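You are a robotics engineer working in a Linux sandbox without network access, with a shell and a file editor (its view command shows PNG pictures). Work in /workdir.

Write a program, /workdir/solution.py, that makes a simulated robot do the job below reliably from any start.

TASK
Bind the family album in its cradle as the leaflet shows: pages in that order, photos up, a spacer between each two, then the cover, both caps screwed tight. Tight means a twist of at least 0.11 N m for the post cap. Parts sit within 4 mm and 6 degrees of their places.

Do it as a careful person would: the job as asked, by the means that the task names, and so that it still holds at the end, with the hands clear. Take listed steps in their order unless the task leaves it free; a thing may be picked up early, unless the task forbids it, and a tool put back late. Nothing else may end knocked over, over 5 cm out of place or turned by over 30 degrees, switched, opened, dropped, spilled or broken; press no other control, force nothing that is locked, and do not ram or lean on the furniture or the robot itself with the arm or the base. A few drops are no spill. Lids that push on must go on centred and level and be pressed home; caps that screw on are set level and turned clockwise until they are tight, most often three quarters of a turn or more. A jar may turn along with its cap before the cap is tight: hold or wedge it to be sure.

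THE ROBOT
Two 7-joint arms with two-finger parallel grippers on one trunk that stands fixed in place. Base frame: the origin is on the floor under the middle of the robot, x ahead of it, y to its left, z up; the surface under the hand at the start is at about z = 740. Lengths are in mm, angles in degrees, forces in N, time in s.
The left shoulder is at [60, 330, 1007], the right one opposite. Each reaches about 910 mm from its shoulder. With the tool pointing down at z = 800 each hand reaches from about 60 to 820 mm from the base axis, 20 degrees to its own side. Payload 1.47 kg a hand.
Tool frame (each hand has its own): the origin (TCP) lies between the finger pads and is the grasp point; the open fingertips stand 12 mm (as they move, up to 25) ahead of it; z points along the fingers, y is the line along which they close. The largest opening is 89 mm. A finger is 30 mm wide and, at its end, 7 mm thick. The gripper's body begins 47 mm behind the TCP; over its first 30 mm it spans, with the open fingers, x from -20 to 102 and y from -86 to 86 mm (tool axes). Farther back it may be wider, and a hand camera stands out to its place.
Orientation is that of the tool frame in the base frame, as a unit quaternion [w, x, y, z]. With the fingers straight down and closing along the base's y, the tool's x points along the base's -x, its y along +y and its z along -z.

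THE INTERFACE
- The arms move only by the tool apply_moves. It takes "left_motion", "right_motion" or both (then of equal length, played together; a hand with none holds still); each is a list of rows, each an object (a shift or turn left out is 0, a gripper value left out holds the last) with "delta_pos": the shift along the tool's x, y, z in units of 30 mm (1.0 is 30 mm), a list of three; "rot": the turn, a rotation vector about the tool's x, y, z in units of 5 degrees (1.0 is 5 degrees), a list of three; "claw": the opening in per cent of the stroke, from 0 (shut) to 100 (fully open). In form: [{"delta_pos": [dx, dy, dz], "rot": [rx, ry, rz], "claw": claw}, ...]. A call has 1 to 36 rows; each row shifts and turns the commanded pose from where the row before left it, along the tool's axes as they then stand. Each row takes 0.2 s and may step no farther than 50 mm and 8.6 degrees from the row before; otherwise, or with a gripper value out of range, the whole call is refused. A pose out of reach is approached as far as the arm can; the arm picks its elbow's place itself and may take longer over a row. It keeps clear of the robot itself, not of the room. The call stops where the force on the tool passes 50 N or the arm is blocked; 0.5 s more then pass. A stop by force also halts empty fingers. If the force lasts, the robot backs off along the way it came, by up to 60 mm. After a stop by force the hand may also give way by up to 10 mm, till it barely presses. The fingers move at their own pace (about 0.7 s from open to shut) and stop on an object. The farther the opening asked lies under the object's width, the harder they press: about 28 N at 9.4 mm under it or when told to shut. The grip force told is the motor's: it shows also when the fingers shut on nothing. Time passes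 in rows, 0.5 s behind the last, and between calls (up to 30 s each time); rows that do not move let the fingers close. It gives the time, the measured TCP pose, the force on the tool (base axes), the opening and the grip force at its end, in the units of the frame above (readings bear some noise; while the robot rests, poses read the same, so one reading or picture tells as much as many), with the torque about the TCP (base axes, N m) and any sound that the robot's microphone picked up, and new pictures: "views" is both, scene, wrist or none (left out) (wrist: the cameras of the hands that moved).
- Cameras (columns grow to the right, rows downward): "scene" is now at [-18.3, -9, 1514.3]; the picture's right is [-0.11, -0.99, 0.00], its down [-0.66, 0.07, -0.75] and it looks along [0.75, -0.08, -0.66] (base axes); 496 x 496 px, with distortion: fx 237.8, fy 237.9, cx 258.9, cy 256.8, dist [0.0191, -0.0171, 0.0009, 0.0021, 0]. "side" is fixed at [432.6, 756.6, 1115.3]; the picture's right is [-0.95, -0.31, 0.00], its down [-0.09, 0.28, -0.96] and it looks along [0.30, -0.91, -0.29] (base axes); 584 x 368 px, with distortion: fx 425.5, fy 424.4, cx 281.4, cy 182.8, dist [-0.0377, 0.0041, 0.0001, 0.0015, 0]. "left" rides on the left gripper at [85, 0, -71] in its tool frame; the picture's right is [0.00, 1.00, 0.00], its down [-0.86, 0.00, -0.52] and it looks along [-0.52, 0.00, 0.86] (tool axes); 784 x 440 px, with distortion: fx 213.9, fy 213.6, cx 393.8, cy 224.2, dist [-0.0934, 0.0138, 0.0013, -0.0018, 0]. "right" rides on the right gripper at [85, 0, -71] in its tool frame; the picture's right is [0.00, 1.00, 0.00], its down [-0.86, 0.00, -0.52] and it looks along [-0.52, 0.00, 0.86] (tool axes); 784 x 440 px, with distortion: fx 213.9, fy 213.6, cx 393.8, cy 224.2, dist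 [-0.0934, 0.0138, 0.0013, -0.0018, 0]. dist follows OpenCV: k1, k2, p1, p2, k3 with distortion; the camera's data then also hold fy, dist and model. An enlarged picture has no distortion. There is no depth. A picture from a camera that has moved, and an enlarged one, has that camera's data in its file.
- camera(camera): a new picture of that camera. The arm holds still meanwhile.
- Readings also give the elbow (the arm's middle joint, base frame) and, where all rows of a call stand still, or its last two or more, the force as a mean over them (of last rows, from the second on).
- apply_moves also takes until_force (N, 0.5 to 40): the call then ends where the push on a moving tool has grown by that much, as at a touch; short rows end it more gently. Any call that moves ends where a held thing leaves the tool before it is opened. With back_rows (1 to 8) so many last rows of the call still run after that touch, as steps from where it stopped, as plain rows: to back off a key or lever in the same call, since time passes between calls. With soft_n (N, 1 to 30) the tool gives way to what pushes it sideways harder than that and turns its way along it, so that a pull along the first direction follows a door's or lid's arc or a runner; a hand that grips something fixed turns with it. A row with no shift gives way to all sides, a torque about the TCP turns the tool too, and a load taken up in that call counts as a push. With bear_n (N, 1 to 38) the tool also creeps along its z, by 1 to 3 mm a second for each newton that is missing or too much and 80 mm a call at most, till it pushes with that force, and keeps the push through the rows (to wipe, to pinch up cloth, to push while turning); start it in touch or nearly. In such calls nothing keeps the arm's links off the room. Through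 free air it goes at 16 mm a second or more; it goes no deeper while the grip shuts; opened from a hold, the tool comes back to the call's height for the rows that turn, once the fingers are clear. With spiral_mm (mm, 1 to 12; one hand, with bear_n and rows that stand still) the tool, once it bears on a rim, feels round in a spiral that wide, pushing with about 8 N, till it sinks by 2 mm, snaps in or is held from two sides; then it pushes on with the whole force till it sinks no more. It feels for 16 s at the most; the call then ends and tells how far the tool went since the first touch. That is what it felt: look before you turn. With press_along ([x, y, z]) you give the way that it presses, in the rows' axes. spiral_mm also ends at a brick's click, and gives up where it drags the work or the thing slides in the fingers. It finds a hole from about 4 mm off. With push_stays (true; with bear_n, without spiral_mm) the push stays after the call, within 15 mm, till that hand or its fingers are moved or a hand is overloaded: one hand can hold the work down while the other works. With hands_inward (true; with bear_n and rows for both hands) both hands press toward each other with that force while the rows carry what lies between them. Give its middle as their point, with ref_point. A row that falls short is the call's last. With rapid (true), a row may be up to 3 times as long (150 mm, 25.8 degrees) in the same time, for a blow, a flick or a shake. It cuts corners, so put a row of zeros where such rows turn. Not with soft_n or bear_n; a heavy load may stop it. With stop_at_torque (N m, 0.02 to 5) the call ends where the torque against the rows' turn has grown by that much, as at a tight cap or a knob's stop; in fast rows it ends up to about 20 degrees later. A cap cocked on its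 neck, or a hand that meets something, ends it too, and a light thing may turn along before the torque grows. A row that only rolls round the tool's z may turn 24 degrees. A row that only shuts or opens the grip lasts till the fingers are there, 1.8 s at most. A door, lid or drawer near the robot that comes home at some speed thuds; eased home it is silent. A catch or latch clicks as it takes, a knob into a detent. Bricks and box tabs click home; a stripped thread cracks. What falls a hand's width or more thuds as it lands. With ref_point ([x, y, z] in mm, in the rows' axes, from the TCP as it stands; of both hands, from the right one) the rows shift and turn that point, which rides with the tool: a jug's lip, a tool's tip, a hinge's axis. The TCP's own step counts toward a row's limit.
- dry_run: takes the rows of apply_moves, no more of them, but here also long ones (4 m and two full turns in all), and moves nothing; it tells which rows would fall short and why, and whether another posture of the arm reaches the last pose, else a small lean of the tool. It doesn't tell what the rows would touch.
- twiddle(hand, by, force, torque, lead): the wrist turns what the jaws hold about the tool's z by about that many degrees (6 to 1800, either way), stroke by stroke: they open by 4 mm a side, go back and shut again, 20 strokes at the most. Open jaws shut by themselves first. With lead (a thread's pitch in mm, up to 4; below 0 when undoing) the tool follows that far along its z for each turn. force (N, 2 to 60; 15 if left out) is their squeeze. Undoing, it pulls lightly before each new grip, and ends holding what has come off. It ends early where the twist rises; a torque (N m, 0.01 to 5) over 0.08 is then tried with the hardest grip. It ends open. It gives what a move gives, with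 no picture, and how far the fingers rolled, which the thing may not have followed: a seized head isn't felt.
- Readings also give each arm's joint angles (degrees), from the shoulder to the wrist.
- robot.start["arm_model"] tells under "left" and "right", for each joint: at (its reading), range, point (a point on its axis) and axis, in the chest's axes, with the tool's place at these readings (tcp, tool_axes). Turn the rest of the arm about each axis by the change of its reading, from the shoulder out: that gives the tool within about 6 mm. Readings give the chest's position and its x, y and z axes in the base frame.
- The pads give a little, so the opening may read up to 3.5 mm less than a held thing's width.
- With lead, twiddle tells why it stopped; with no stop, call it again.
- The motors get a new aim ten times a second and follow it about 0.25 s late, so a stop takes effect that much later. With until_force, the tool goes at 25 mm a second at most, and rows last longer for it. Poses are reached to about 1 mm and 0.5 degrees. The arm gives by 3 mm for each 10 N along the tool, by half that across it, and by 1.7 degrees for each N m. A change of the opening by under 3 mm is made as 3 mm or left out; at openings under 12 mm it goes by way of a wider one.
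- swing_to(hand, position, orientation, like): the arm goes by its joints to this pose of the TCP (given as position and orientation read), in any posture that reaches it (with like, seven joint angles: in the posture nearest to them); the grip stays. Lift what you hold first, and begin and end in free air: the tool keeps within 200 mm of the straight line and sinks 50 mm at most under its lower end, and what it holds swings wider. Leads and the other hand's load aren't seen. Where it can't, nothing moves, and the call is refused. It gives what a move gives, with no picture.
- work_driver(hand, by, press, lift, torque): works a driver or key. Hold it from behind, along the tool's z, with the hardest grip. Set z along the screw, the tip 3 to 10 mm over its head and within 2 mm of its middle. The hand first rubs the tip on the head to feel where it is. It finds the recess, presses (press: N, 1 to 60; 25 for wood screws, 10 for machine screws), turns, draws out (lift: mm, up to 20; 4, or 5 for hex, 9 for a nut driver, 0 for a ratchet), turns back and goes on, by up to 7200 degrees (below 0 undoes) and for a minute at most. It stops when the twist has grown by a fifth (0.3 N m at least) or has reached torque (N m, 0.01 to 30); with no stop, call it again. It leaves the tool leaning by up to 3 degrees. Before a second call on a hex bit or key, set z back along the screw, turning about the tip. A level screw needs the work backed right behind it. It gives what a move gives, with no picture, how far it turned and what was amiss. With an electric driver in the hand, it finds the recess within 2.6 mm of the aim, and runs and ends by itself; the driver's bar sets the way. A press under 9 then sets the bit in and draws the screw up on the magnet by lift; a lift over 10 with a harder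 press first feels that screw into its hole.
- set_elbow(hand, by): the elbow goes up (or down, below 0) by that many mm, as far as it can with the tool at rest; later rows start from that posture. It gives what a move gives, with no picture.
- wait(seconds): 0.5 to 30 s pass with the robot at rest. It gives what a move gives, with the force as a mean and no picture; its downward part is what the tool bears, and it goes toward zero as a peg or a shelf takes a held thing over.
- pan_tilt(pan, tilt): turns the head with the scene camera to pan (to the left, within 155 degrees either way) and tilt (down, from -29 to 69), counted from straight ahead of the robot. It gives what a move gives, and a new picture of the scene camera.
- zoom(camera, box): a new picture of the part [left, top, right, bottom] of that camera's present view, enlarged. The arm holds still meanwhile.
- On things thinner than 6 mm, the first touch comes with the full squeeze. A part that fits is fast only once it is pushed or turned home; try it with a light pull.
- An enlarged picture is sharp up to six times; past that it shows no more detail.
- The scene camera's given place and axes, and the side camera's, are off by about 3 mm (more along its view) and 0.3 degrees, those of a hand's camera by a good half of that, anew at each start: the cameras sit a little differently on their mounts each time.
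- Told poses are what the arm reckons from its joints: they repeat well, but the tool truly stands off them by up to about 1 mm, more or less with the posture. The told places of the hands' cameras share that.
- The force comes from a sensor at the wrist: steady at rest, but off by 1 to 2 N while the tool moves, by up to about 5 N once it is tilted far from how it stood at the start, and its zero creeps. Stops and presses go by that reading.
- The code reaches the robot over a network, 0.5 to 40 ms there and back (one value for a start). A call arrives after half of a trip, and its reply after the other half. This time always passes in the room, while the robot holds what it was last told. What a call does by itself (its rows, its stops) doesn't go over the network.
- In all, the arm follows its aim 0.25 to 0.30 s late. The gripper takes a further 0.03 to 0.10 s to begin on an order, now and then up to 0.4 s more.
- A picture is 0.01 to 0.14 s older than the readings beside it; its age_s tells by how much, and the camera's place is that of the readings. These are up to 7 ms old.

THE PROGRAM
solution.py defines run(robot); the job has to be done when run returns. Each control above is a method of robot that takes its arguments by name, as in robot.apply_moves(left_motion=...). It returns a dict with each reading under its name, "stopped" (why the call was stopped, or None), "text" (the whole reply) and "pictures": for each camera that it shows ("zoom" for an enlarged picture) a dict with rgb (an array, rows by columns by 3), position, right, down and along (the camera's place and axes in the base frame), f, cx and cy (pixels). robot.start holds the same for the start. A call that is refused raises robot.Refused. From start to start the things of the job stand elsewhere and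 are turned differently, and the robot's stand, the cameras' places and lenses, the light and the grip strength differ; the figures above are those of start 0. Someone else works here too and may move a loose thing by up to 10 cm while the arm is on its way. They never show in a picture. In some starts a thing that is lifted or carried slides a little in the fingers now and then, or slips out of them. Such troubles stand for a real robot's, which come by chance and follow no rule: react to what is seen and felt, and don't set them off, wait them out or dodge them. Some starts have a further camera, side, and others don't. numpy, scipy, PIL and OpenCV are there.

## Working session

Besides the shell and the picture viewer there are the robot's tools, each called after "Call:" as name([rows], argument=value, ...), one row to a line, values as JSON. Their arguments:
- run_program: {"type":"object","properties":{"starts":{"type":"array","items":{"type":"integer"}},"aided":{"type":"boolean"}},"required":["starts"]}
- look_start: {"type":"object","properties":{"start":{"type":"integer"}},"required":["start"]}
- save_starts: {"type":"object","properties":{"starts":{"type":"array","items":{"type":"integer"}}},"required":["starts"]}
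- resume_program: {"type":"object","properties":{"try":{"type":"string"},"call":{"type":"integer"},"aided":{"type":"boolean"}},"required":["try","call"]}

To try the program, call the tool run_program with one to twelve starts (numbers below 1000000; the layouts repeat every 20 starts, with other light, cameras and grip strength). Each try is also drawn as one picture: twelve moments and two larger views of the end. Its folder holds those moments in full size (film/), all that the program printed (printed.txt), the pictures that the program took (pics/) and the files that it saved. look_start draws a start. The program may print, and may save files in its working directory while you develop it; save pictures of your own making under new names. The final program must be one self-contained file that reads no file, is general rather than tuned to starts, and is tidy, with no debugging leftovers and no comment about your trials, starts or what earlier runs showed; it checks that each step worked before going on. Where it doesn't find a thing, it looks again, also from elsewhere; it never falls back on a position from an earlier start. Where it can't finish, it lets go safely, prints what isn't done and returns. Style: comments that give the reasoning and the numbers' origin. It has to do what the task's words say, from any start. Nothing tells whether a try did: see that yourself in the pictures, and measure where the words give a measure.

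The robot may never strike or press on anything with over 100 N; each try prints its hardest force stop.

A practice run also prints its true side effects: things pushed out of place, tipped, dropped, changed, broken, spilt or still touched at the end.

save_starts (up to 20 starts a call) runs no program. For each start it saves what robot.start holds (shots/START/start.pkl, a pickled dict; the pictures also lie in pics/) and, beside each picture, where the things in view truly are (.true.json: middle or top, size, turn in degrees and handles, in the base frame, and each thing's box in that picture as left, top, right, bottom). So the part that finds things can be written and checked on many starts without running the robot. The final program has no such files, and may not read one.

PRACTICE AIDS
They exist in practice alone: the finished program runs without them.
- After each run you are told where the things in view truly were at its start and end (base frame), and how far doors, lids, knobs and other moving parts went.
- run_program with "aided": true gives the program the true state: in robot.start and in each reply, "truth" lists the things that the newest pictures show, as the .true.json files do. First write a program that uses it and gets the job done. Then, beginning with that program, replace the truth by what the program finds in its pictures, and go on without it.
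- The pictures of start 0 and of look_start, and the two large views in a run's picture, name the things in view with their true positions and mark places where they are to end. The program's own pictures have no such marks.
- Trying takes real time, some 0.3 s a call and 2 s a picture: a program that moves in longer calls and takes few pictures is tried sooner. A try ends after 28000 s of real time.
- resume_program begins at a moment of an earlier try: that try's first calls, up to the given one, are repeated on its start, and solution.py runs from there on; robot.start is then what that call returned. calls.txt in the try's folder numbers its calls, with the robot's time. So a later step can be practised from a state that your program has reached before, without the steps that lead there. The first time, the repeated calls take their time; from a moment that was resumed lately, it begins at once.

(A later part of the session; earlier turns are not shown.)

```bash
cd /workdir && cat src/e_holds.py src/f_job.py
```

```text
# ---------------------------------------------------------------- holds

LAY_TILT = 9   # free end up, so that the lower finger (12.5 thick) clears the stack

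# The left hand holds a sheet by its near edge, on the bare part beside the small photo.
# Its tip lies deep enough for the sheet to balance on that finger and on its bound end.
SIDE_GRIP = Pose([45, -31, 0], turn(Z, -12) @ axes(-X, Y)).backed(TIP)
CARRY_HEIGHT = RACK_TOP + 35   # clears the other sheets even if this one slides a little
HANDOVER = Pose([520, -40, TABLE + 295], axes(Z, Y))   # upright between the arms, holes down


def top_grip(slant):
    """The right hand's hold on a sheet's free end: 22 mm deep, beside the photos."""
    return Pose([68 + slant ** 2 / 125, -25, 0], turn(Z, -slant) @ axes(Y, -X)).backed(TIP)


def lifted(tool, grip, z, way=Z):
    """The tool pose moved till the held sheet's lowest corner is at this height."""
    lowest = (tool @ grip.inverse() @ SHEET_CORNERS)[:, 2].min()
    return tool.shifted((z - lowest) / way[2] * way)


def plan_draw(hand, sheet):
    """How to draw a sheet: the hold, and the tool's poses at the grip, out of the slot
    and over the rack.  The sheet is first stood nearly upright, so that it would fall
    back into its slot.  Where the arm is too short to lift it straight up, the hold
    slants, the sheet is tipped forward, and it turns in its plane as it rises."""
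    lean = np.degrees(np.arcsin(sheet.R[2, 2]))
    plans = []
    for tip, slant in itertools.product((0, 1.5, 3, 4), (0, 12, -12, 25, -25)):
        grip = top_grip(slant)
        tipped = sheet.turned(sheet.R[:, 1], min(2 - tip - lean, 0), sheet @ [-90, 0, 0])
        up, across, normal = tipped.R.T
        hold = tipped @ grip
        for lift, swing, shift in itertools.product(
                (45, 34), (0, 30, -30, 60, -60, 80, -80), (0, 50, -50, 100, -100)):
            free = hold.shifted(lift * up)   # the slots are 26 deep
            out = lifted(free.turned(normal, -swing).shifted(shift * across), grip, CARRY_HEIGHT, up)
            path = [free.toward(out, share) for share in np.linspace(0, 1, 7)]
            dips = any(lifted(pose, grip, TABLE + 7 + lift).p[2] > pose.p[2] for pose in path)
            if dips or abs(slant + swing) > 95:
                continue
            strain = max(hand.stretch(pose) for pose in path + [hold, HANDOVER @ grip]) - EASY_STRETCH + 8
            cost = (3 * max(strain, 0) + tip ** 2 + abs(slant) / 3 + abs(swing) / 8
                    + abs(shift) / 25 - lift / 2)
            plans.append((cost, grip, hold, free, out))
    return min(plans, key=lambda plan: plan[0])[1:]


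def overhead(hand, point, height):
    """The tool pose from which its camera looks straight down on a point."""
    R = downward(hand.azimuth(point), 31)
    return Pose(point + height * Z - R @ LENS, R)


def pinch(point, camera_heading, lean, ahead=0):
    """Fingers down with their lowest corner at the point's height, and the middle of
    their 32 mm wide ends `ahead` of it."""
    middle = point + ahead * level(camera_heading) + 15 * abs(np.sin(np.radians(lean))) * Z
    return Pose(middle, downward(camera_heading, lean)).backed(TIP)


def rods(pose, radius, *lines):
    """Obstacles for the fingers: level lines (x, y, x, y in a pose's frame), so thick."""
    return [(*(pose @ [[x0, y0, 0], [x1, y1, 0]])[:, :2], radius) for x0, y0, x1, y1 in lines]


def room(tool, width, held, obstacles):
    """How far the fingers' ends (32 by 7) stay from obstacles as they shut on a part."""
    ends = (tool @ [[x, side * y, TIP] for x in range(-16, 17, 4) for side in (-1, 1)
                    for y in np.linspace(held / 2, width / 2 + 7, 5)])[:, :2]
    gaps = []
    for a, b, radius in obstacles:
        share = np.clip((ends - a) @ (b - a) / ((b - a) @ (b - a) + 1e-6), 0, 1)
        gaps.append(np.linalg.norm(ends - a - np.outer(share, b - a), axis=1).min() - radius)
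    return min(gaps)


def upright(pose, z):
    return Pose([*pose.p[:2], z], turn(Z, heading(pose.R[:, 0])))


class Sheet:
    """A page or the cover."""

    def __init__(self, name, colour, thickness):
        self.name, self.colour, self.thickness = name, colour, thickness
        self.shades = [tinted(colour, 0.8, 0.27),
                       tinted([min(colour[0] + 0.4, 5.5), *(0.4 * colour[1:])], 0.5, 0.2)]
        self.pose = None   # in the rack

    def tint(self, image):
        """Its colour on the leaflet, or that colour washed out by strong light."""
        return np.maximum(*(shade(image) for shade in self.shades))


# ---------------------------------------------------------------- the job

class Job:
    def __init__(self, robot):
        self.cell = Cell(robot)
        self.left, self.right = self.cell.left, self.cell.right
        self.sheets = []          # those still to come
        self.top = None           # the last one laid
        self.stack_top = BACK_TOP
        self.spine = None         # the posts' frame, as last seen
        self.tray = None
        self.vacant = None        # a place on its rails from which a spacer was taken
        self.capped = []          # the posts that bear a tight cap
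        self.again = 0            # how often the present step has gone wrong
        self.let_go = False       # whether its part has been left on the posts

    # ------------------------------------------------------------ trouble

    def attempt(self, name, step):
        """Do a step, afresh after each trouble; tells whether it is done."""
        self.let_go = False
        for self.again in range(8):
            try:
                step()
                return True
            except (Trouble, ValueError, cv2.error) as why:
                print(f"{name}: {why}")
                DBG('TROUBLE', name, why)
            self.clear(keep_sheet=True)
        return False

    def clear(self, keep_sheet=False):
        """Put back what the hands hold, and take them out of the way.  A sheet that has
        got as far as the handover is kept as long as there is hope."""
        for hand in sorted((self.left, self.right), key=lambda hand: hand.holds):
            try:
                if keep_sheet and hand.holds and (self.sheet_offered or self.sheet_passed):
                    continue
                if hand.holds:
                    hand.put_back()
                if not self.parked(hand):
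                    hand.load = None
                    hand.grip(hand.width + 8)
                    hand.move(hand.aim.backed(70), speed=80)
            except Trouble as why:
                print(why)
            try:
                self.park(hand)
            except Trouble as why:
                print(why)

    @property
    def sheet_offered(self):
        return self.right.holds and (self.right.pose @ self.right.load).gap(HANDOVER)[0] < 15

    @property
    def sheet_passed(self):
        return self.left.holds and self.left.width < 10

    def check_hold(self, hand, width, name):
        # The pads give, so the opening may read less than a thick thing's width.
        if not max(width / 2, width - 4) < hand.width < width + 4:
            raise Trouble(f"{name} is not in the {hand.name} hand")

    # ------------------------------------------------------------ finding

    def parked(self, hand):
        return hand.aim.gap(hand.rest)[0] < 5

    def park(self, hand):
        if not self.parked(hand):
            hand.rise(TABLE + 320 + 60 * hand.holds)
            hand.swing(hand.rest)

    def overviews(self):
        """Pictures of the whole table, each from another place."""
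        table = [[400, -520, TABLE], [400, 540, TABLE],
                 [1100, -400, TABLE + 270], [1100, 400, TABLE + 270]]
        self.park(self.right)
        self.park(self.left)
        for aside in (0, 200):
            self.cell.turn_head(np.array([650, aside, TABLE + 60]))
            yield self.cell.look("scene", table, aside)
        for hand in (self.right, self.left):
            if not hand.holds:
                hand.swing(Pose([400, -150 * hand.side, TABLE + 400], downward(0, 55)))
                yield self.cell.look(hand.name, table, 0)
                self.park(hand)

    def seek(self, what, finder):
        for view in self.overviews():
            found = finder(view)
            if found is not None:
                self.park(self.right)
                self.park(self.left)
                return found
        raise Trouble(f"{what} cannot be seen")

    def see_leaflet(self, view):
        guess = Pose([900, 0, TABLE + 131], turn(Y, 30) @ axes(-Y, -X))   # it leans back by 30 degrees
        score, pose = scan(view, LEAFLET, guess, 320, 8, spread(36, 3), WHITE)[0]
        view = self.cell.look(view.camera, pose @ LEAFLET.rim, 30)
        pose, share = refine(view, LEAFLET, pose, (8, 8, 8, 2, 1, 3), 10)
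        DBG(score, share)
        return read_leaflet(view, pose) if score > 0.65 and share > 0.6 else None

    def see_rack(self, view):
        """The clearest sheet gives the rack's line, along which the others stand.  They are
        matched to the leaflet all at once: a cast of the light then cancels out."""
        def tint(image):
            return np.max([sheet.tint(image) for sheet in self.sheets], axis=0)

        outline = sheet_end(28, 4)
        _, first = scan(view, outline, standing(580, -280), 280, 4, spread(40, 4), tint)[0]
        line = turn(Z, heading(first.R[:, 1]) - 90)
        view = self.cell.look(view.camera, [first @ [90, 0, 0] + x * line[:, 0] for x in (-150, 150)], 90)
        found = scan(view, outline, first, (200, 14), 2, spread(4, 2), tint, line, len(self.sheets), 24)
        DBG([round(f[0], 2) for f in found])
        if found[-1][0] < 0.45:
            return None
        colours = [sheet_colour(view, pose) for _, pose in found]
        gaps = colour_gaps([sheet.colour for sheet in self.sheets], colours)
        for sheet, i in zip(self.sheets, linear_sum_assignment(gaps)[1]):
            sheet.pose, sheet.colour = found[i][1], colours[i]
        return True

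    def see_tray(self, view):
        anywhere = Pose([620, 200, RAIL_TOP])
        score, tray = scan(view, TRAY, anywhere, 320, 5, spread(45, 3), pale_wood)[0]
        DBG(score, tray)
        return tray if score > 0.5 else None

    def see_album(self, view, guess, reach, turns, step, least):
        """The posts' frame, from the topmost sheet or else from the endpaper."""
        outline, tint, to_posts = ENDPAPER, WHITE, Pose([0, 88.4, 0])
        if self.top is not None:
            outline, tint, to_posts = SHEET, self.top.tint, SHEET_HOLES
        guess = guess.at_height(self.stack_top) @ to_posts.inverse()
        found = locate(view, outline, guess, reach, turns, step, (5, 5, 0, 0, 0, 4), tint, least=least)
        return None if found is None else (found @ to_posts).at_height(POST_TIP)

    def find_album(self):
        anywhere = Pose([620, 90, 0])
        self.spine = self.seek("the album", lambda view: self.see_album(view, anywhere, 300, 30, 4, 0.55))

    def view_album(self):
        """Look down on the album with the right hand, and seek it if it is gone."""
        hand = self.right
        self.park(self.left)
        for _ in range(2):
            hand.rise(TABLE + 200)
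            hand.move(overhead(hand, self.spine @ [0, -55, -7], 210 + 10 * self.again), width=STROKE)
            view = self.cell.look("right", self.spine @ SHEET_HOLES.inverse() @ SHEET_CORNERS, 45)
            spine = self.see_album(view, self.spine, 20, 4, 2, 0.3)
            if spine is not None:
                self.spine = spine
                return view
            self.find_album()
        raise Trouble("the album cannot be seen from above")

    def see_posts(self, camera, reach, posts=PAIR):
        view = self.cell.look(camera, self.spine @ posts, reach + 8)
        spine = find_posts(view, self.spine.at_height(POST_TIP), reach, self.stack_top, posts)
        if spine is None:
            raise Trouble("the posts are not where they were")
        self.spine = spine

    def calibrate(self, hand):
        """A hand's camera sits up to 4 mm off its told place.  Seen at three rolls of
        the wrist, the endpaper seems to circle by that error; its height gives the rest."""
        paper = self.spine.at_height(BACK_TOP) @ Pose([0, -88.4, 0])

        def pose(lean, roll=0):
            return Pose(paper.p, downward(hand.azimuth(paper.p), lean) @ turn(Z, roll)).backed(65)

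        lean = hand.least_lean(pose)
        hand.move(pose(lean).at_height(TABLE + 280).shifted([-80, 0, 0]), width=STROKE)
        rows, seen = [[0, 0, 10, 0, 0, 0]], [[10 * BACK_TOP]]
        for roll in (0, 75, -75):
            hand.move(pose(lean, roll))
            view = self.cell.look(hand.name, paper @ ENDPAPER.rim, 20)
            found = locate(view, ENDPAPER, paper, 21, 2, 3, (5, 5, 5, 0, 0, 3), WHITE, least=0.4)
            if found is None:
                raise Trouble("the album has moved")
            rows.append(np.hstack([np.eye(3), -hand.pose.R]))
            seen.append(found.p)
        solution, misfit = np.linalg.lstsq(np.vstack(rows), np.concatenate(seen), rcond=None)[:2]
        DBG(solution, misfit)
        if misfit[0] > 4:
            raise Trouble("the album has moved")
        hand.mount_error += solution[3:]
        hand.move(pose(lean))
        self.park(hand)
        self.spine = upright(Pose(solution[:3], found.R), POST_TIP) @ Pose([0, 88.4, 0])

    def get_ready(self):
        colours = self.seek("the leaflet", self.see_leaflet)
        self.sheets = [Sheet(f"page {i + 1}", colour, PAGE) for i, colour in enumerate(colours[:4])]
        self.sheets.append(Sheet("the cover", colours[4], COVER))
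        self.tray = self.seek("the tray", self.see_tray)
        self.find_album()
        self.calibrate(self.left)
        self.calibrate(self.right)

    def check_stack(self, hand, outline, thickness, tint):
        """A sheet or spacer has to lie flat on the stack: only with both posts through
        its holes can it lie that low.  If so, it counts to the stack."""
        guess = self.spine.at_height(self.stack_top + thickness)
        view = self.cell.look(hand.name, guess @ outline.rim, 32)
        found = locate(view, outline, guess, (10, 28), 3, 1, (2, 2, 4, 0, 2, 2), tint, least=0.35)
        if found is None or np.abs((found @ PAIR)[:, 2] - guess.p[2]).max() > 4:
            raise Trouble("it does not lie on the posts")
        self.stack_top += thickness
        self.spine = upright(found, POST_TIP)

    # ------------------------------------------------------------ sheets

    def add_sheet(self):
        sheet, hand = self.sheets[0], self.right
        if self.let_go:
            hand.move(overhead(hand, self.spine.p, 210 + 15 * self.again), width=STROKE)
        else:
            if self.sheet_passed:
                self.view_album()
                self.park(hand)
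                self.left.swing(HANDOVER @ SHEET_HOLES @ self.left.load.inverse())
            else:
                if not self.sheet_offered:
                    self.draw_sheet(sheet)
                self.pass_sheet(sheet)
            self.lay_sheet(sheet)
        self.check_stack(hand, BOUND_END, sheet.thickness, sheet.tint)
        self.top = self.sheets.pop(0)
        hand.rise(TABLE + 300)

    def draw_sheet(self, sheet):
        """Take a sheet out of the rack with the right hand."""
        hand = self.right
        if sheet.pose is None:
            self.seek(sheet.name, self.see_rack)
        grip = plan_draw(hand, sheet.pose)[0]
        # From 35 mm before the sheet the camera sees its face, and so its lean.
        lookout = (sheet.pose @ grip).shifted(75 * Z + 35 * sheet.pose.R[:, 2]).turned(sheet.pose.R[:, 1], -15)
        self.park(self.left)
        self.park(hand)
        hand.swing(lookout.shifted([-50, 0, 50]))
        hand.move(lookout, width=18)
        view = self.cell.look("right", sheet.pose @ SHEET_CORNERS, 35)
        guess, sheet.pose = sheet.pose, None
        score, guess = scan(view, sheet_end(60, 5), guess, 20, 1.5, spread(4, 1), sheet.tint)[0]
        pose, share = refine(view, sheet_end(130, 12), guess, (1.5, 4, 6, 3, 4, 0), 3)
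        gaps = colour_gaps([other.colour for other in self.sheets], [sheet_colour(view, pose)])
        DBG(score, share, pose @ [90, 0, 0], np.degrees(np.arcsin(pose.R[2, 2])), gaps.ravel())
        # Should the rack have been shifted, this would be a neighbour, whose colour fits
        # better by 0.1 or so; the cameras' own differences make up to 0.02.
        if score < 0.35 or share < 0.6 or gaps[0] > gaps.min() + 0.03 * (1 + self.again):
            raise Trouble("it is not where it was seen")
        sheet.pose = pose = pose.shifted((RACK_TOP - (pose @ [90, 0, 0])[2]) * Z)
        pose = pose.backed(sheet.thickness / 2)
        grip, hold, free, out = plan_draw(hand, pose)
        # The sheets lean back, so the gap behind may be the narrower: keep 2 mm forward.
        astride = Pose((pose @ grip).p + 2 * pose.R[:, 2], hold.R)
        hand.move(astride.shifted(34 * pose.R[:, 0]), speed=100)
        if hand.move(astride, until_force=5):
            raise Trouble("the fingers met something beside it")
        hand.move(hold, speed=30, width=8)
        hand.grip(0)
        self.check_hold(hand, sheet.thickness, "it")
        hand.load, hand.way_back = grip.inverse(), [hold]
        # Draw it in before turning it, which takes reach.
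        near = Pose([440, -230, out.p[2]], out.R)
        path = [lifted(near.toward(HANDOVER @ grip, share), grip, CARRY_HEIGHT - 20 * share ** 2)
                for share in np.linspace(0, 1, 11)]
        hand.carry(free, speed=50)
        hand.carry(out, speed=100, spin=30)
        hand.carry(*path)
        self.check_hold(hand, sheet.thickness, "it")

    def pass_sheet(self, sheet):
        """From the right hand to the left, whose camera first sees how it hangs."""
        left, right = self.left, self.right
        guess = right.pose @ right.load
        for back, aside in ((75, 160), (100, 120), (50, 200)):
            left.swing((guess @ SIDE_GRIP).backed(back).shifted(aside * Y))
            view = self.cell.look("left", guess @ SHEET_CORNERS, 40)
            pose = locate(view, SHEET, guess, 36, 20, 3, (5, 5, 1, 0, 0, 4), sheet.tint, guess.R, 0.27)
            if pose is not None:
                break
        else:
            raise Trouble("it cannot be seen in the right hand")
        take = pose.backed(sheet.thickness / 2) @ SIDE_GRIP
        left.move(take.backed(75), width=30)
        left.move(take, speed=80)
        left.grip(0)
        self.check_hold(left, sheet.thickness, "it")
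        left.load, right.load = left.pose.inverse() @ pose @ SHEET_HOLES, None
        # Should all else fail, it can be left lying on top of the posts.
        left.way_back = [self.over_posts(sheet, z) for z in (POST_TIP, TABLE + 250)]
        right.grip(30)
        right.move(right.aim.backed(40), right.aim.backed(40).shifted([-40, -170, -30]))

    def over_posts(self, sheet, z, aside=0):
        """The left hand's pose with the sheet's underside this high at the holes."""
        place = self.spine.at_height(z + sheet.thickness) @ Pose([0, aside, 0], turn(X, -LAY_TILT))
        return place @ self.left.load.inverse()

    def see_holes(self, sheet):
        """How the sheet lies in the left hand; the wider search is for one that has slid."""
        guess = self.left.pose @ self.left.load
        for reach, turns in ((8, 4), (45, 20)):
            view = self.cell.look("right", guess @ PAIR, reach + 22)
            found = locate(view, BOUND_END, guess, reach, turns, 1.5, (3, 3, 3, 0, 0, 3),
                           sheet.tint, guess.R, 0.3)
            if found is not None:
                found, share = refine(view, HOLES, found, (1, 1, 2, 0, 0, 1), 1)
                DBG(share, guess.inverse() @ found)
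                if share > 0.7:
                    self.left.load = self.left.pose.inverse() @ found
                    return
        raise Trouble("its holes cannot be seen")

    def line_up(self, place, see):
        """Bring the holes of what the left hand holds over the posts, look and correct.
        Holes of 8 mm take the posts' 3.4 mm tips from 2.3 mm off."""
        hand = self.left
        for _ in range(4):
            hand.move(place(POST_TIP + 11), place(POST_TIP + 4.5), speed=60)
            see()
            off = np.abs(hand.pose @ hand.load @ PAIR - self.spine @ PAIR)[:, :2].max()
            DBG(off)
            if off < 0.85:
                break
        if off > 1.5:
            raise Trouble("it does not stay over the posts")

    def lay_sheet(self, sheet):
        left, right = self.left, self.right
        beside = self.over_posts(sheet, POST_TIP + 25, -38)
        left.move(beside.at_height(TABLE + 270))
        left.move(beside)
        lookout = overhead(right, self.spine @ [0, -5, 0], 210)
        right.move(lookout.shifted(60 * Z), lookout, width=STROKE)
        self.see_posts("right", 15)
        left.move(self.over_posts(sheet, POST_TIP + 16), speed=80)
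        self.see_holes(sheet)
        self.line_up(lambda z: self.over_posts(sheet, z), lambda: self.see_holes(sheet))
        free = left.read("ft_torque")
        left.move(self.over_posts(sheet, max(self.stack_top + 3.5, BACK_TOP + 9)), speed=15)
        DBG(left.read("ft_torque") - free)
        # Caught on a post's tip, the sheet twists the hand with some 0.4 N m.
        if (left.read("ft_torque") - free) @ self.spine.R[:, 0] > 0.25:
            raise Trouble("it does not go over the posts")
        bound, left.load, self.let_go = left.pose @ left.load, None, True
        left.grip(sheet.thickness + 5)
        # Slide out under the free end: drawn back, the finger would let the sheet tip off a post.
        out = left.aim.shifted(-76 * bound.R[:, 1]).turned(bound.R[:, 0], 2, bound.p)
        left.move(out, speed=100)
        left.move(out.backed(70), out.backed(70).shifted([0, 60, 120]))

    def square_up(self):
        """The finger drags the loose album a little with each sheet: push it home again."""
        hand = self.right
        for _ in range(4):
            view = self.view_album()
            guess = self.spine.at_height(FENCE_TOP) @ Pose([0, 15, 0])
            home = locate(view, FENCE, guess, (6, 22), 3, 2, (3, 3, 0, 0, 0, 3), pale_wood, least=0.35)
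            if home is None:
                raise Trouble("the cradle cannot be seen")
            creep = (home.inverse() @ self.spine.p)[1]
            DBG(home.inverse() @ self.spine)
            if creep > -1.5:
                return

            def behind(y):
                """The fingers' sides (16 from their middle) at the free end of sheets at y."""
                return pinch(home @ [0, y - 168 - 16, -1], heading(home.R[:, 1]), 0)

            hand.move(behind(creep - 8).shifted(35 * Z), width=70)
            if hand.move(behind(creep - 8), until_force=4):
                raise Trouble("the fingers met something beside the album")
            hand.move(behind(0.5), speed=10, until_force=3)
            hand.move(behind(-8), behind(-8).shifted(40 * Z), speed=80)
        raise Trouble("the album does not go home in its cradle")
```

```bash
cd /workdir && cat src/g_small.py src/dev.py src/res.py; cat lg.sh stats.py t22.py t21.py
```

```text
    # ------------------------------------------------------------ spacers and caps

    def support(self, point):
        """The height of what lies under a point: the album, the tray's floor or the table."""
        x, y, _ = self.spine.inverse() @ point
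        if abs(x) < 70 and -168 < y < 20:
            return self.stack_top
        if np.abs((self.tray.inverse() @ point)[:2]).max() < 100:
            return TRAY_FLOOR
        return TABLE

    def lookouts(self):
        """Where to look for a small part: the tray, then the table all round.  After
        trouble the album comes first, since nothing may be left lying on it."""
        album = self.spine.at_height(self.stack_top) @ [0, -50, 0]
        if self.again:
            yield album
        yield self.tray.p
        for view in itertools.islice(self.overviews(), 2):
            self.tray = self.see_tray(view) or self.tray
            yield self.tray.p
        for x, y in ((-130, 120), (-130, 330), (60, 420), (60, 140), (-130, -80)):
            yield np.array([album[0] + x, album[1] + y, TABLE])

    def find_parts(self, finder):
        """Look down with the left hand, spot by spot, till the finder sees parts."""
        hand = self.left
        if self.again:
            self.view_album()
        self.park(self.right)
        for spot in self.lookouts():
            lookout = overhead(hand, spot, 260)
            if hand.aim.R[2, 2] > -0.6:
                self.park(hand)
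            hand.rise(lookout.p[2])
            hand.move(lookout, width=STROKE)
            view = self.cell.look("left", spot, 170)
            found = finder(view, spot)
            if found:
                if np.linalg.norm((found[0].p - self.tray.p)[:2]) < 200:
                    tray = locate(view, TRAY, self.tray, 100, 30, 4, (4, 4, 0, 0, 0, 3), pale_wood)
                    self.tray = tray or self.tray
                return found
        raise Trouble("it cannot be found")

    def roomiest(self, grasps, width, held, others):
        """Of grasps in their order of liking, the first that keeps 3 mm off the tray's rim
        and rails and off other parts; after trouble, farther."""
        rim = [(-97, s, 97, s) for s in (-97, 97)] + [(s, -97, s, 97) for s in (-97, 97)]
        rails = [(x, -94, x, 94) for x in RAILS]
        obstacles = rods(self.tray, 3, *rim) + rods(self.tray, 4, *rails) + others
        return max(grasps, key=lambda grasp: min(room(grasp, width, held, obstacles), 3 + self.again))

    def pick(self, part, grasp, width, least_depth):
        """Take a small part with the left hand; tells how deep its fingers got."""
        hand = self.left
        hand.move(grasp.shifted(14 * Z), speed=80)
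        if hand.move(grasp, until_force=4):
            hand.move(hand.aim.shifted(3 * Z), hand.aim.shifted(0.3 * Z))
        depth = part.p[2] - (hand.pose @ [[-15, 0, TIP], [15, 0, TIP]])[:, 2].min()
        DBG(depth)
        if depth < least_depth:
            raise Trouble("the fingers met something beside it")
        hand.grip(0)
        self.check_hold(hand, width, "it")
        hand.load, hand.way_back = hand.pose.inverse() @ part, [hand.aim]
        hand.carry(hand.aim.shifted(25 * Z), speed=60)
        hand.rise(POST_TIP + 60)
        hand.way_back.append(hand.aim)
        self.check_hold(hand, width, "it")
        return depth

    def see_spacers(self, view, spot):
        """Grey bars; their holes tell them from the fingers and from shadows."""
        found = []
        for score, pose in scan(view, STRIP, Pose(spot + SPACER * Z), 170, 2.5, spread(90, 2.5), GREY, count=6):
            pose, share = refine(view, STRIP, pose, (3, 3, 6, 0, 0, 3), 5, GREY)
            DBG(score, share, pose, scan(view, HOLES, pose, 2, 0.7)[0][0])
            if score > 0.35 and share > 0.75 and scan(view, HOLES, pose, 2, 0.7)[0][0] > 0.56:
                found.append(Pose(pose.p, turn(Z, (heading(pose.R[:, 0]) + 90) % 180 - 90)))
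        return found

    def take_spacer(self):
        hand = self.left
        strip, *others = self.find_parts(self.see_spacers)
        others = [rod for other in others for rod in rods(other, SPACER_WIDTH / 2, (-58, 0, 58, 0))]

        def grasp(lean, shift=0):
            """Deep between the tray's rails, or else down to whatever it lies on."""
            point = strip @ [shift, 0, 0]
            point[2] = max(point[2] - SPACER - 7.5, self.support(point) + 0.3)
            return pinch(point, heading(strip.R[:, 0]), lean)

        lean = hand.least_lean(grasp, lambda lean: pinch(self.spine.p + 15 * Z, heading(self.spine.R[:, 0]), lean))
        hand.move(grasp(lean).shifted([-20, 0, 45]), width=36)
        view = self.cell.look("left", strip @ STRIP.rim, 20)
        strip = locate(view, HOLED_STRIP, strip, 12, 4, 1.5, (3, 3, 5, 0, 4, 3), GREY, least=0.35)
        if strip is None:
            raise Trouble("it has moved")
        on_rails = np.abs((strip @ PAIR)[:, 2] - RAIL_TOP - SPACER).max() < 2.5
        if on_rails:
            strip = upright(strip, RAIL_TOP + SPACER)
        grasps = [grasp(lean, shift) for shift in sorted(spread(24, 3), key=abs)]
        best = self.roomiest(grasps, 36, SPACER_WIDTH, others)
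        if self.pick(strip, best, SPACER_WIDTH, 1.5) > 6:
            if on_rails:
                self.vacant = self.tray.inverse() @ strip
        elif self.vacant is not None:
            place = self.tray @ Pose([RAILS.mean(), self.vacant.p[1], SPACER]) @ hand.load.inverse()
            hand.way_back = [place, place.shifted(12 * Z), place.at_height(hand.aim.p[2])]
            raise Trouble("it is held by the very tips, and goes back on the rails for a deeper grip")

    def see_held_spacer(self, reach):
        hand = self.left
        guess = hand.pose @ hand.load
        view = self.cell.look("left", guess @ STRIP.rim, 12)
        found = locate(view, HOLED_STRIP, guess, (reach, 2), 0, 1, (3, 1, 3, 0, 4, 1), GREY, guess.R, 0.3)
        if found is None:
            raise Trouble("it cannot be seen in the hand")
        hand.load = hand.pose.inverse() @ found

    def add_spacer(self):
        hand = self.left

        def place(z, x=0, y=0):
            return self.spine.at_height(z + SPACER) @ Pose([x, y, 0]) @ hand.load.inverse()

        if self.let_go:
            self.let_go = False   # if this second look fails too, it is taken up again
            hand.move(overhead(hand, self.spine.p, 200), width=STROKE)
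        else:
            self.take_spacer()
            lookout = place(POST_TIP + 30, -60, 24)
            hand.carry(lookout)
            self.see_posts("left", 12)
            self.see_held_spacer(10)
            self.line_up(place, lambda: self.see_held_spacer(5))
            # The fingertips stand up to 8 mm below it.
            goal = place(self.stack_top + 9)
            touched = hand.move(goal, speed=15, until_force=3)
            DBG(touched, hand.pose.p - goal.p)
            if hand.pose.p[2] > place(POST_TIP - 2).p[2]:
                raise Trouble("it does not go over the posts")
            self.check_hold(hand, SPACER_WIDTH, "it")
            hand.load, self.let_go = None, True
            hand.grip(SPACER_WIDTH + 5)
            hand.move(hand.aim.shifted(30 * Z), speed=80)
            hand.move(lookout.shifted(-14 * Y), width=60)
        self.check_stack(hand, STRIP, SPACER, GREY)

    def see_caps(self, view, spot):
        found = []
        top = self.support(spot) + CAP_HEIGHT
        for score, pose in scan(view, CAP, Pose(spot).at_height(top), 170, 2.5, tint=BRASS, count=4, apart=17):
            pose, share = refine(view, CAP, pose, (3, 3, 0, 0, 0, 0), 4, BRASS)
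            ray = pose.p - view.pose.p
            # On the cover it would lie higher, and so nearer to the camera.
            point = next(point for z in (self.stack_top, TRAY_FLOOR, TABLE)
                         for point in [view.pose.p + ray * (z + CAP_HEIGHT - view.pose.p[2]) / ray[2]]
                         if self.support(point) >= z)
            DBG(score, share, point)
            bound = any(np.linalg.norm((self.spine @ PAIR[i] - point)[:2]) < 12 for i in self.capped)
            if score > 0.45 and share > 0.75 and not bound:
                found.append(Pose(point))
        return found

    def see_cap_face(self, guess, reach):
        view = self.cell.look("left", guess.p, reach + 16)
        cap = locate(view, CAP, guess, reach, 0, 1, (2, 2, 0, 0, 0, 0), BRASS)
        if cap is None:
            raise Trouble("it is not where it was")
        return refine(view, CAP_FACE, cap, (1, 1, 0, 0, 0, 0), 1, BRASS)[0]

    def turning_lean(self, post):
        facing = self.left.azimuth(post)
        return self.left.least_lean(*[lambda lean, way=way: pinch(post, facing + way, lean, 8) for way in (-45, 45)])

    def find_upright_cap(self):
        """A cap that stands bore down, and the other one as an obstacle.  From above, one
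        that has fallen shows its bore or its oblong side; it is tipped on till it stands."""
        hand = self.left
        for _ in range(6):
            cap, *others = self.find_parts(self.see_caps)
            others = [rod for other in others for rod in rods(other, CAP_WIDTH / 2, (0, 0, 0, 0))]
            hand.move(overhead(hand, cap.p, 200))
            view = self.cell.look("left", cap.p, 30)
            round_, face = scan(view, CAP, cap, 8, 0.7, tint=BRASS)[0]
            oblong, side = scan(view, CAP_SIDE, cap, 8, 1, spread(90, 5), BRASS)[0]
            bore = scan(view, BORE, face, 1, 0.5)[0][0]
            DBG(round_, oblong, bore, face, side)
            if max(round_, oblong) < 0.4:
                raise Trouble("it has moved")
            if oblong > round_:
                self.tumble(side, (0, 180, 90, -90), others, lying=True)
            elif bore > 0.45:
                self.tumble(Pose(face.p, self.tray.R), sorted(spread(90, 15), key=abs), others)
            else:
                return face, others
        raise Trouble("it does not come to stand bore down")

    def tumble(self, cap, ways, others, lying=False):
        """Take a cap, tip it forward by 75 degrees (its balance is at 61) and set it down on
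        the tray's free floor.  One that lies wedged is taken by its faces and only moved."""
        hand = self.left
        foot = cap.at_height(self.support(cap.p) + 0.5).p
        facing = hand.azimuth(foot)
        ways = [way for way in np.add(ways, heading(cap.R[:, 0])) if level(way) @ level(facing) > -0.5]

        def grasp(way, ahead):
            lean = hand.least_lean(lambda lean: pinch(foot, way, lean, ahead), least=-10)
            return pinch(foot, way, lean, ahead)

        best = self.roomiest([grasp(way, ahead) for way in ways for ahead in (6, 12, 0, -12)],
                             32, CAP_HEIGHT if lying else CAP_WIDTH, others)
        hand.move(best.shifted(50 * Z), width=32)
        by_faces = lying and abs(best.R[:, 1] @ cap.R[:, 0]) > 0.7
        self.pick(cap, best, CAP_HEIGHT if by_faces else CAP_WIDTH, 6)
        middle = best.inverse() @ (foot + ((CAP_WIDTH if lying else CAP_HEIGHT) / 2 - 0.5) * Z)
        spots = self.tray.at_height(TRAY_FLOOR + 11.5) @ [[-52, y, 0] for y in (0, 45, -45)]
        spot = max(spots, key=lambda spot: min([60] + [np.linalg.norm(spot[:2] - rod[0]) for rod in others]))
        tipped = downward(heading(self.tray.R[:, 0]), 65)
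        place = Pose(spot - tipped @ middle, tipped)
        hand.carry(place.shifted(80 * Z), place.shifted(25 * Z))
        hand.move(place, until_force=3)
        hand.load = None
        hand.grip(hand.width + 8)
        hand.move(hand.aim.shifted(45 * Z), overhead(hand, spot, 260), speed=120)
        self.park(hand)

    def take_cap(self, post):
        """The cap sits 8 mm behind the fingers' middle, where there is room for that."""
        hand = self.left
        cap, others = self.find_upright_cap()
        along = hand.azimuth(cap.p) if self.support(cap.p) != TRAY_FLOOR else heading(self.tray.R[:, 0])

        def grasp(lean, way=0, ahead=8):
            return pinch(cap.p - (CAP_HEIGHT - 3) * Z, along + way, lean, ahead)

        def best():
            return self.roomiest([grasp(lean, way, ahead) for way in sorted(spread(90, 15), key=abs)
                                  for ahead in (8, 11, 0, -8, -11)], 32, CAP_WIDTH, others)

        lean = max(self.turning_lean(post), hand.least_lean(grasp))
        hand.move(best().shifted(40 * Z - 10 * level(along)), width=32)
        cap = self.see_cap_face(cap, 8)
        grasp = best()
        self.pick(Pose(cap.p, turn(Z, heading(grasp.R[:, 0]))), grasp, CAP_WIDTH, 5)

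    def see_held_cap(self):
        """It can only slide down between the pads, which its bearing from the camera shows."""
        hand = self.left
        guess = hand.pose @ hand.load
        found = locate(self.cell.look("left", guess.p, 22), CAP_FACE, guess, (6, 1.5), 0, 0.7,
                       (0, 1, 2, 0, 0, 0), BRASS, guess.R[:, ::-1], 0.4)
        if found is None or (hand.pose.inverse() @ found.p)[2] > TIP - 1:
            raise Trouble("it has slid in the fingers")
        hand.load = hand.pose.inverse() @ found

    def set_cap(self, index):
        """The cap's bore takes the post from about 1 mm off and then sinks by 2.5 to 4.5 mm.
        A first touch beside the bore tells the tip's height; then feel for the bore."""
        hand = self.left
        facing = turn(Z, hand.azimuth(self.spine @ PAIR[index]))

        def place(z, off):
            post = Pose(self.spine @ PAIR[index] + facing @ off, facing)
            return post.at_height(z + CAP_HEIGHT) @ hand.load.inverse()

        def touch(off):
            """Where the cap's top comes to rest."""
            hand.move(hand.aim.at_height(place(POST_TIP + 4, off).p[2]), place(POST_TIP + 3, off), speed=60)
            hand.move(place(POST_TIP - 7, off), speed=10, until_force=2.5)
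            self.see_held_cap()
            return (hand.pose @ hand.load).p

        hand.carry(place(POST_TIP + 25, -50 * X))
        self.see_posts("left", 8, PAIR[index:index + 1])
        self.see_held_cap()
        hand.move(place(POST_TIP + 12, 5.5 * Y))
        on_tip = touch(5.5 * Y)[2]   # off toward a pad, where the push cannot tilt it
        DBG(on_tip - POST_TIP - CAP_HEIGHT)
        if abs(on_tip - POST_TIP - CAP_HEIGHT) > 3:
            raise Trouble("its post is not where it was seen")
        rings = [radius * level(way) for radius in (1.3, 2.4) for way in (180, 0, 120, 300, 60, 240)]
        for off in [0 * X] + rings:
            cap = touch(off - 0.6 * X)   # the view from beyond the post errs about so much
            DBG(off, on_tip - cap[2], cap - self.spine @ PAIR[index])
            if 1.5 < on_tip - cap[2] < 6:
                hand.load, self.let_go = None, True
                return cap
        raise Trouble("it does not go on its post")

    def add_cap(self, index):
        hand = self.left
        post = self.spine @ PAIR[index]
        if self.let_go:
            self.let_go = False   # unless it is still there, it has to be fetched again
            self.view_album()
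            self.park(self.right)
            top = (self.spine @ Pose(PAIR[index])).at_height(SHOULDER + CAP_HEIGHT + 1.5)
            hand.move(overhead(hand, top.p, 200), width=CAP_WIDTH + 8)
            axis, self.let_go = self.see_cap_face(top, 5).p, True
            hand.move(pinch(axis + 10 * Z, hand.azimuth(post), self.turning_lean(post), 8))
        else:
            self.take_cap(post)
            axis = self.set_cap(index)
        self.tighten(axis)
        self.capped.append(index)
        hand.move(hand.aim.shifted(40 * Z), speed=80)

    def tighten(self, axis):
        """Turn clockwise, stroke by stroke, till the twist passes 0.125 N m twice running."""
        hand = self.left
        facing, lean = hand.azimuth(axis), self.turning_lean(Pose(axis).at_height(POST_TIP).p)
        axis = Pose(axis).at_height(self.stack_top + 3.5).p

        def stroke(start, end):
            ways = np.linspace(start, end, int(abs(end - start) / 8) + 2)
            return [pinch(axis, facing + way, lean, 8) for way in ways]

        def way():
            return (heading(hand.aim.R[:, 0]) - facing + 180) % 360 - 180

        half = 60 if max(hand.stretch(pose) for pose in stroke(60, -60)) < EASY_STRETCH + 5 else 45
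        stopped = False
        for count in range(30):   # the thread takes a good four turns
            hand.grip(CAP_WIDTH + 8)
            hand.move(*stroke(way(), half), spin=43)
            hand.grip(0)
            self.check_hold(hand, CAP_WIDTH, "it")
            before, stopped = stopped, hand.move(*stroke(half, -half)[1:], spin=43, stop_at_torque=0.125)
            DBG(count, stopped, way(), hand.read("ft_force"))
            if before and stopped and way() > half - 35:
                # The pads slide at 0.14 to 0.2 N m, so a last short pull cannot overdo it.
                hand.move(*stroke(way(), way() - 25)[1:], spin=43)
                hand.grip(CAP_WIDTH + 8)
                return
        raise Trouble("it does not get tight")


def run(robot):
    job = Job(robot)
    steps = [("reading the leaflet and finding the album", job.get_ready), ("page 1", job.add_sheet)]
    for page in (2, 3, 4):
        steps += [(f"spacer {page - 1}", job.add_spacer), (f"page {page}", job.add_sheet)]
    # The far cap comes first: the hand reaches over the near post to turn it.
    steps += [("the cover", job.add_sheet), ("squaring the album in its cradle", job.square_up),
              ("the far cap", lambda: job.add_cap(1)), ("the near cap", lambda: job.add_cap(0)),
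              ("the last check of the album's place", job.square_up)]
    while steps and job.attempt(*steps[0]):
        steps.pop(0)
    job.clear()
    print("Not done: " + "; ".join(name for name, _ in steps) if steps else "The album is bound.")

# ---- development hooks
import pickle as _pk, sys as _sys
np.set_printoptions(precision=2,suppress=True,linewidth=170)
_N=[0]; _look=Cell.look; _call=Cell.call
def _look2(self,camera,points,margin):
    v=_look(self,camera,points,margin); _N[0]+=1
    tag='%03d_%s'%(_N[0],globals().get('TAG') or _sys._getframe(1).f_code.co_name); globals()['TAG']=None
    cv2.imwrite(tag+'.jpg',v.rgb[:,:,::-1],[1,95])
    _pk.dump(dict(pic=self.state['pictures']['zoom'],points=np.array(points),pose=(v.pose.p,v.pose.R),camera=camera,state={k:x for k,x in self.state.items() if k not in('pictures','arm_model','text')}),open(tag+'.pkl','wb'))
    v.tag=tag
    return v
Cell.look=_look2
_LOG=open('log.txt','w'); _C=[0]
def _call2(self,control,**a):
    _C[0]+=1
    r=_call(self,control,**a)
    h=a.get('hand') or ('left' if 'left_motion' in a else 'right' if 'right_motion' in a else None)
    if h:
        s=self.state; f=_sys._getframe(1); names=[]
        while f and len(names)<3:
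            if f.f_code.co_name not in('move','grip'): names.append('%s:%d'%(f.f_code.co_name,f.f_lineno))
            f=f.f_back
        _LOG.write('%d t%.0f %s %s p%s q%s F%s T%s w%.1f g%.0f %s %s %s\n'%(_C[0],s['time'],h[0],names[0]+'<'+names[1],s[h+'_position'],[round(x) for x in s[h+'_joint angles']],s[h+'_ft_force'],s[h+'_ft_torque'],s[h+'_width'],s[h+'_grasp_force'],('like%s'%[round(x) for x in a['like']]) if 'like' in a else '',r['stopped'] or '',{k:v for k,v in r.items() if 'sound' in k or 'hear' in k} or '')); _LOG.flush()
    return r
Cell.call=_call2
def tag(t): globals()['TAG']=t
def DBG(*a):
    f=_sys._getframe(1)
    _LOG.write('   #%d %s: %s\n'%(_N[0],f.f_code.co_name,' '.join('%.2f'%x if isinstance(x,(float,np.floating)) else ('p%s r%s'%(x.p,Rotation.from_matrix(x.R).as_rotvec(degrees=True).round(1)) if isinstance(x,Pose) else str(x)) for x in a))); _LOG.flush()

_ARM={'left': {'at': [35.34, -10.09, 4.09, 109.71, 0.73, 80.35, -140.74], 'range': [[-175.0, 175.0], [-116.0, 118.0], [-175.0, 175.0], [-3.0, 181.0], [-175.0, 175.0], [-95.0, 178.0], [-175.0, 175.0]], 'point': [[60.0, 330.0, 0.0], [60.0, 330.0, 0.0], [18.1, 359.7, 288.5], [58.0, 326.8, 297.6], [328.9, 104.2, 316.7], [328.9, 104.2, 316.7], [387.8, 56.1, 219.7]], 'axis': [[0.0, 0.0, -1.0], [0.5784, 0.8157, 0.0], [0.1429, -0.1013, -0.9845], [0.6343, 0.773, 0.0125], [-0.7635, 0.6237, 0.1675], [0.6327, 0.7744, -0.0001], [0.0, 0.0002, 1.0]], 'slides': [False, False, False, False, False, False, False], 'tcp': [387.8, 56.1, 69.9], 'tool_axes': [[-1.0, -0.0003, 0.0], [-0.0003, 1.0, -0.0002], [0.0, -0.0002, -1.0]]}, 'right': {'at': [-68.7, -30.0, 44.82, 126.85, 21.3, 76.41, 146.72], 'range': [[-175.0, 175.0], [-116.0, 118.0], [-175.0, 175.0], [-3.0, 181.0], [-175.0, 175.0], [-95.0, 178.0], [-175.0, 175.0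]], 'point': [[60.0, -330.0, 0.0], [60.0, -330.0, 0.0], [6.8, -193.5, 253.7], [53.0, -210.1, 272.4], [361.1, -378.3, 261.9], [361.1, -378.3, 261.9], [424.6, -419.8, 164.8]], 'axis': [[0.0, 0.0, 1.0], [0.9317, 0.3633, 0.0], [-0.1817, 0.4659, 0.866], [0.4391, 0.8264, -0.3525], [0.813, -0.5325, -0.2355], [0.548, 0.8365, 0.0007], [-0.0001, 0.0009, -1.0]], 'slides': [False, False, False, False, False, False, False], 'tcp': [424.6, -419.7, 15.0], 'tool_axes': [[-1.0, -0.001, 0.0001], [-0.001, 1.0, 0.0009], [-0.0001, 0.0009, -1.0]]}}
def resumed(robot):
    st=dict(robot.start); st['arm_model']=_ARM
    st['pictures']={c:robot.camera(camera=c)['pictures'][c] for c in ('scene','left','right')}
    class R:
        start=st
        def __getattr__(self,k): return getattr(robot,k)
    return Job(R())
def tr(job,*names):
    return [(t['name'],t.get('centre'),t.get('yaw'),t.get('size')) for t in job.cell.state.get('truth',[]) if any(n in t['name'] for n in names)]
# lg.sh run from-pattern : compact log
awk -v p="$2" '$0~p{f=1} f' $1/log.txt | grep -v -e ' rise' -e ' swing' | sed 's/ q\[[^]]*\]//; s/<add_sheet:[0-9]*//; s/<run:[0-9]*//; s/(left hand): //; s/; the commanded.*//' | cut -c1-${3:-170}
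import sys,re,glob,collections
D=collections.defaultdict(list)
for pat in sys.argv[1:]:
  for d in sorted(glob.glob(pat)):
    L=[l for l in open(d+'/log.txt') if l.lstrip().startswith('#')]
    for i,l in enumerate(L):
        m=re.match(r'\s+#(\d+) (locate: \w+|\w+): ?(?:\[)?([\d.]+),? ([\d.]+)',l) or re.match(r'\s+#(\d+) (locate: \w+) ([\d.]+) ([\d.]+)',l)
        if m and m.group(2) not in('tighten','set_cap','see_rack'):
            D[m.group(2)].append((float(m.group(3)),float(m.group(4)),d.split('/')[-1].replace('_start','/')+'#'+m.group(1)))
for k,v in D.items():
    s=sorted(v); t=sorted(v,key=lambda x:x[1]); n=len(v)
    seen=set(); lo=[]
    for x in s:
        key=x[2].split('#')[0]
        if key not in seen: seen.add(key); lo.append('%.2f/%.2f %s'%x)
    print('%-24s n%d med %.2f | %s || share %s'%(k,n,s[n//2][0],'; '.join(lo[:5]),'; '.join('%.2f %s'%(x[1],x[2]) for x in t[:3])))
exec(open('t21.py').read().split("if __name__")[0])
def one(d):
    try: sh,v0,v=prep(d)
    except Exception as e: return d+' -'
    out=[]
    def tint(image): return np.max([s.tint(image) for s in sh],axis=0)
    outline=sheet_end(28,4)
    _,first=scan(v0,outline,standing(580,-280),280,4,spread(40,4),tint)[0]
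    line=turn(Z,heading(first.R[:,1])-90)
    found=scan(v,outline,first,(200,14),2,spread(4,2),tint,line,8,24)
    sc=np.array([s for s,_ in found]); cols=[sheet_colour(v,p) for _,p in found]
    gaps=colour_gaps([s.colour for s in sh],cols)
    idx=linear_sum_assignment(gaps-sc)[1]
    T=rack_truth(start(d))
    xs=[found[i][1].p[0] for i in idx]
    ok=list(np.argsort(xs))==list(np.argsort([T[n].p[0] for n in NAMES]))
    out.append('%s %s'%(ok,' '.join('%.2f/%.2f'%(sc[i],g[i]) for i,g in zip(idx,gaps))))
    out.append('false '+' '.join('%.2f'%sc[i] for i in range(8) if i not in idx))
    k=0; m=[]
    L=open(d+'/log.txt').read().split('\n')
    for l in L:
        if 'check_stack' in l and '#' in l: pass
        r=re.match(r'\s+#(\d+) draw_sheet: ([\d.]+) ([\d.]+) \[([^\]]*)\] (\S+) \[([^\]]*)\]',l)
        if r and float(r.group(2))>.35 and float(r.group(3))>.6:
            k=5-len(r.group(6).split()); top=np.array([float(x) for x in r.group(4).split()])
            p=standing(0,0,float(r.group(5))).turned(Z,heading(line[:,0])); p=p.shifted(top-p@[90,0,0])
            c=sheet_colour(ldv(d+'/%03d'%int(r.group(1))),p)
            g=colour_gaps([s.colour for s in sh[k:]],[c]).ravel()
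            m.append('%d:%.2f/%.2f'%(k,g[0],min(list(g[1:])+[9])))
    return d[5:]+' '+' | '.join(out)+' | '+' '.join(m)
for o in pmap(one,[r for r in RUNS if '029' not in r]): print(o)
exec(open('hz.py').read())
def prep(d):
    fs=sorted(glob.glob(d+'/*.pkl')); i=[k for k,f in enumerate(fs) if 'see_leaflet' in f][0]
    guess = Pose([900, 0, TABLE + 131], turn(Y, 30) @ axes(-Y, -X))
    score,pose=scan(ldv(fs[i-1]),LEAFLET,guess,320,8,spread(36,3),WHITE)[0]
    v=ldv(fs[i]); pose,share=refine(v,LEAFLET,pose,(8,8,8,2,1,3),10)
    sh=[Sheet(n,c,2) for n,c in zip(NAMES,read_leaflet(v,pose))]
    i=[k for k,f in enumerate(fs) if 'see_rack' in f][0]
    return sh,ldv(fs[i-1]),ldv(fs[i])
if __name__=='__main__':
  for d in sys.argv[1:]:
    sh,v0,v=prep(d)
    def tint(image): return np.max([s.tint(image) for s in sh],axis=0)
    outline=sheet_end(28,4)
    _,first=scan(v0,outline,standing(580,-280),280,4,spread(40,4),tint)[0]
    line=turn(Z,heading(first.R[:,1])-90)
    found=scan(v,outline,first,(200,14),2,spread(4,2),tint,line,7,24)
    print([s.colour for s in sh])
    for s,p in found: print(round(s,2),p@[90,0,0],sheet_colour(v,p),colour_gaps([x.colour for x in sh],[sheet_colour(v,p)]).ravel())
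    cv2.imwrite('v/a.jpg',draw(v,[p@[[62,-65,0],[90,-65,0],[90,65,0],[62,65,0]] for s,p in found[:5]],sc=1.4))
```

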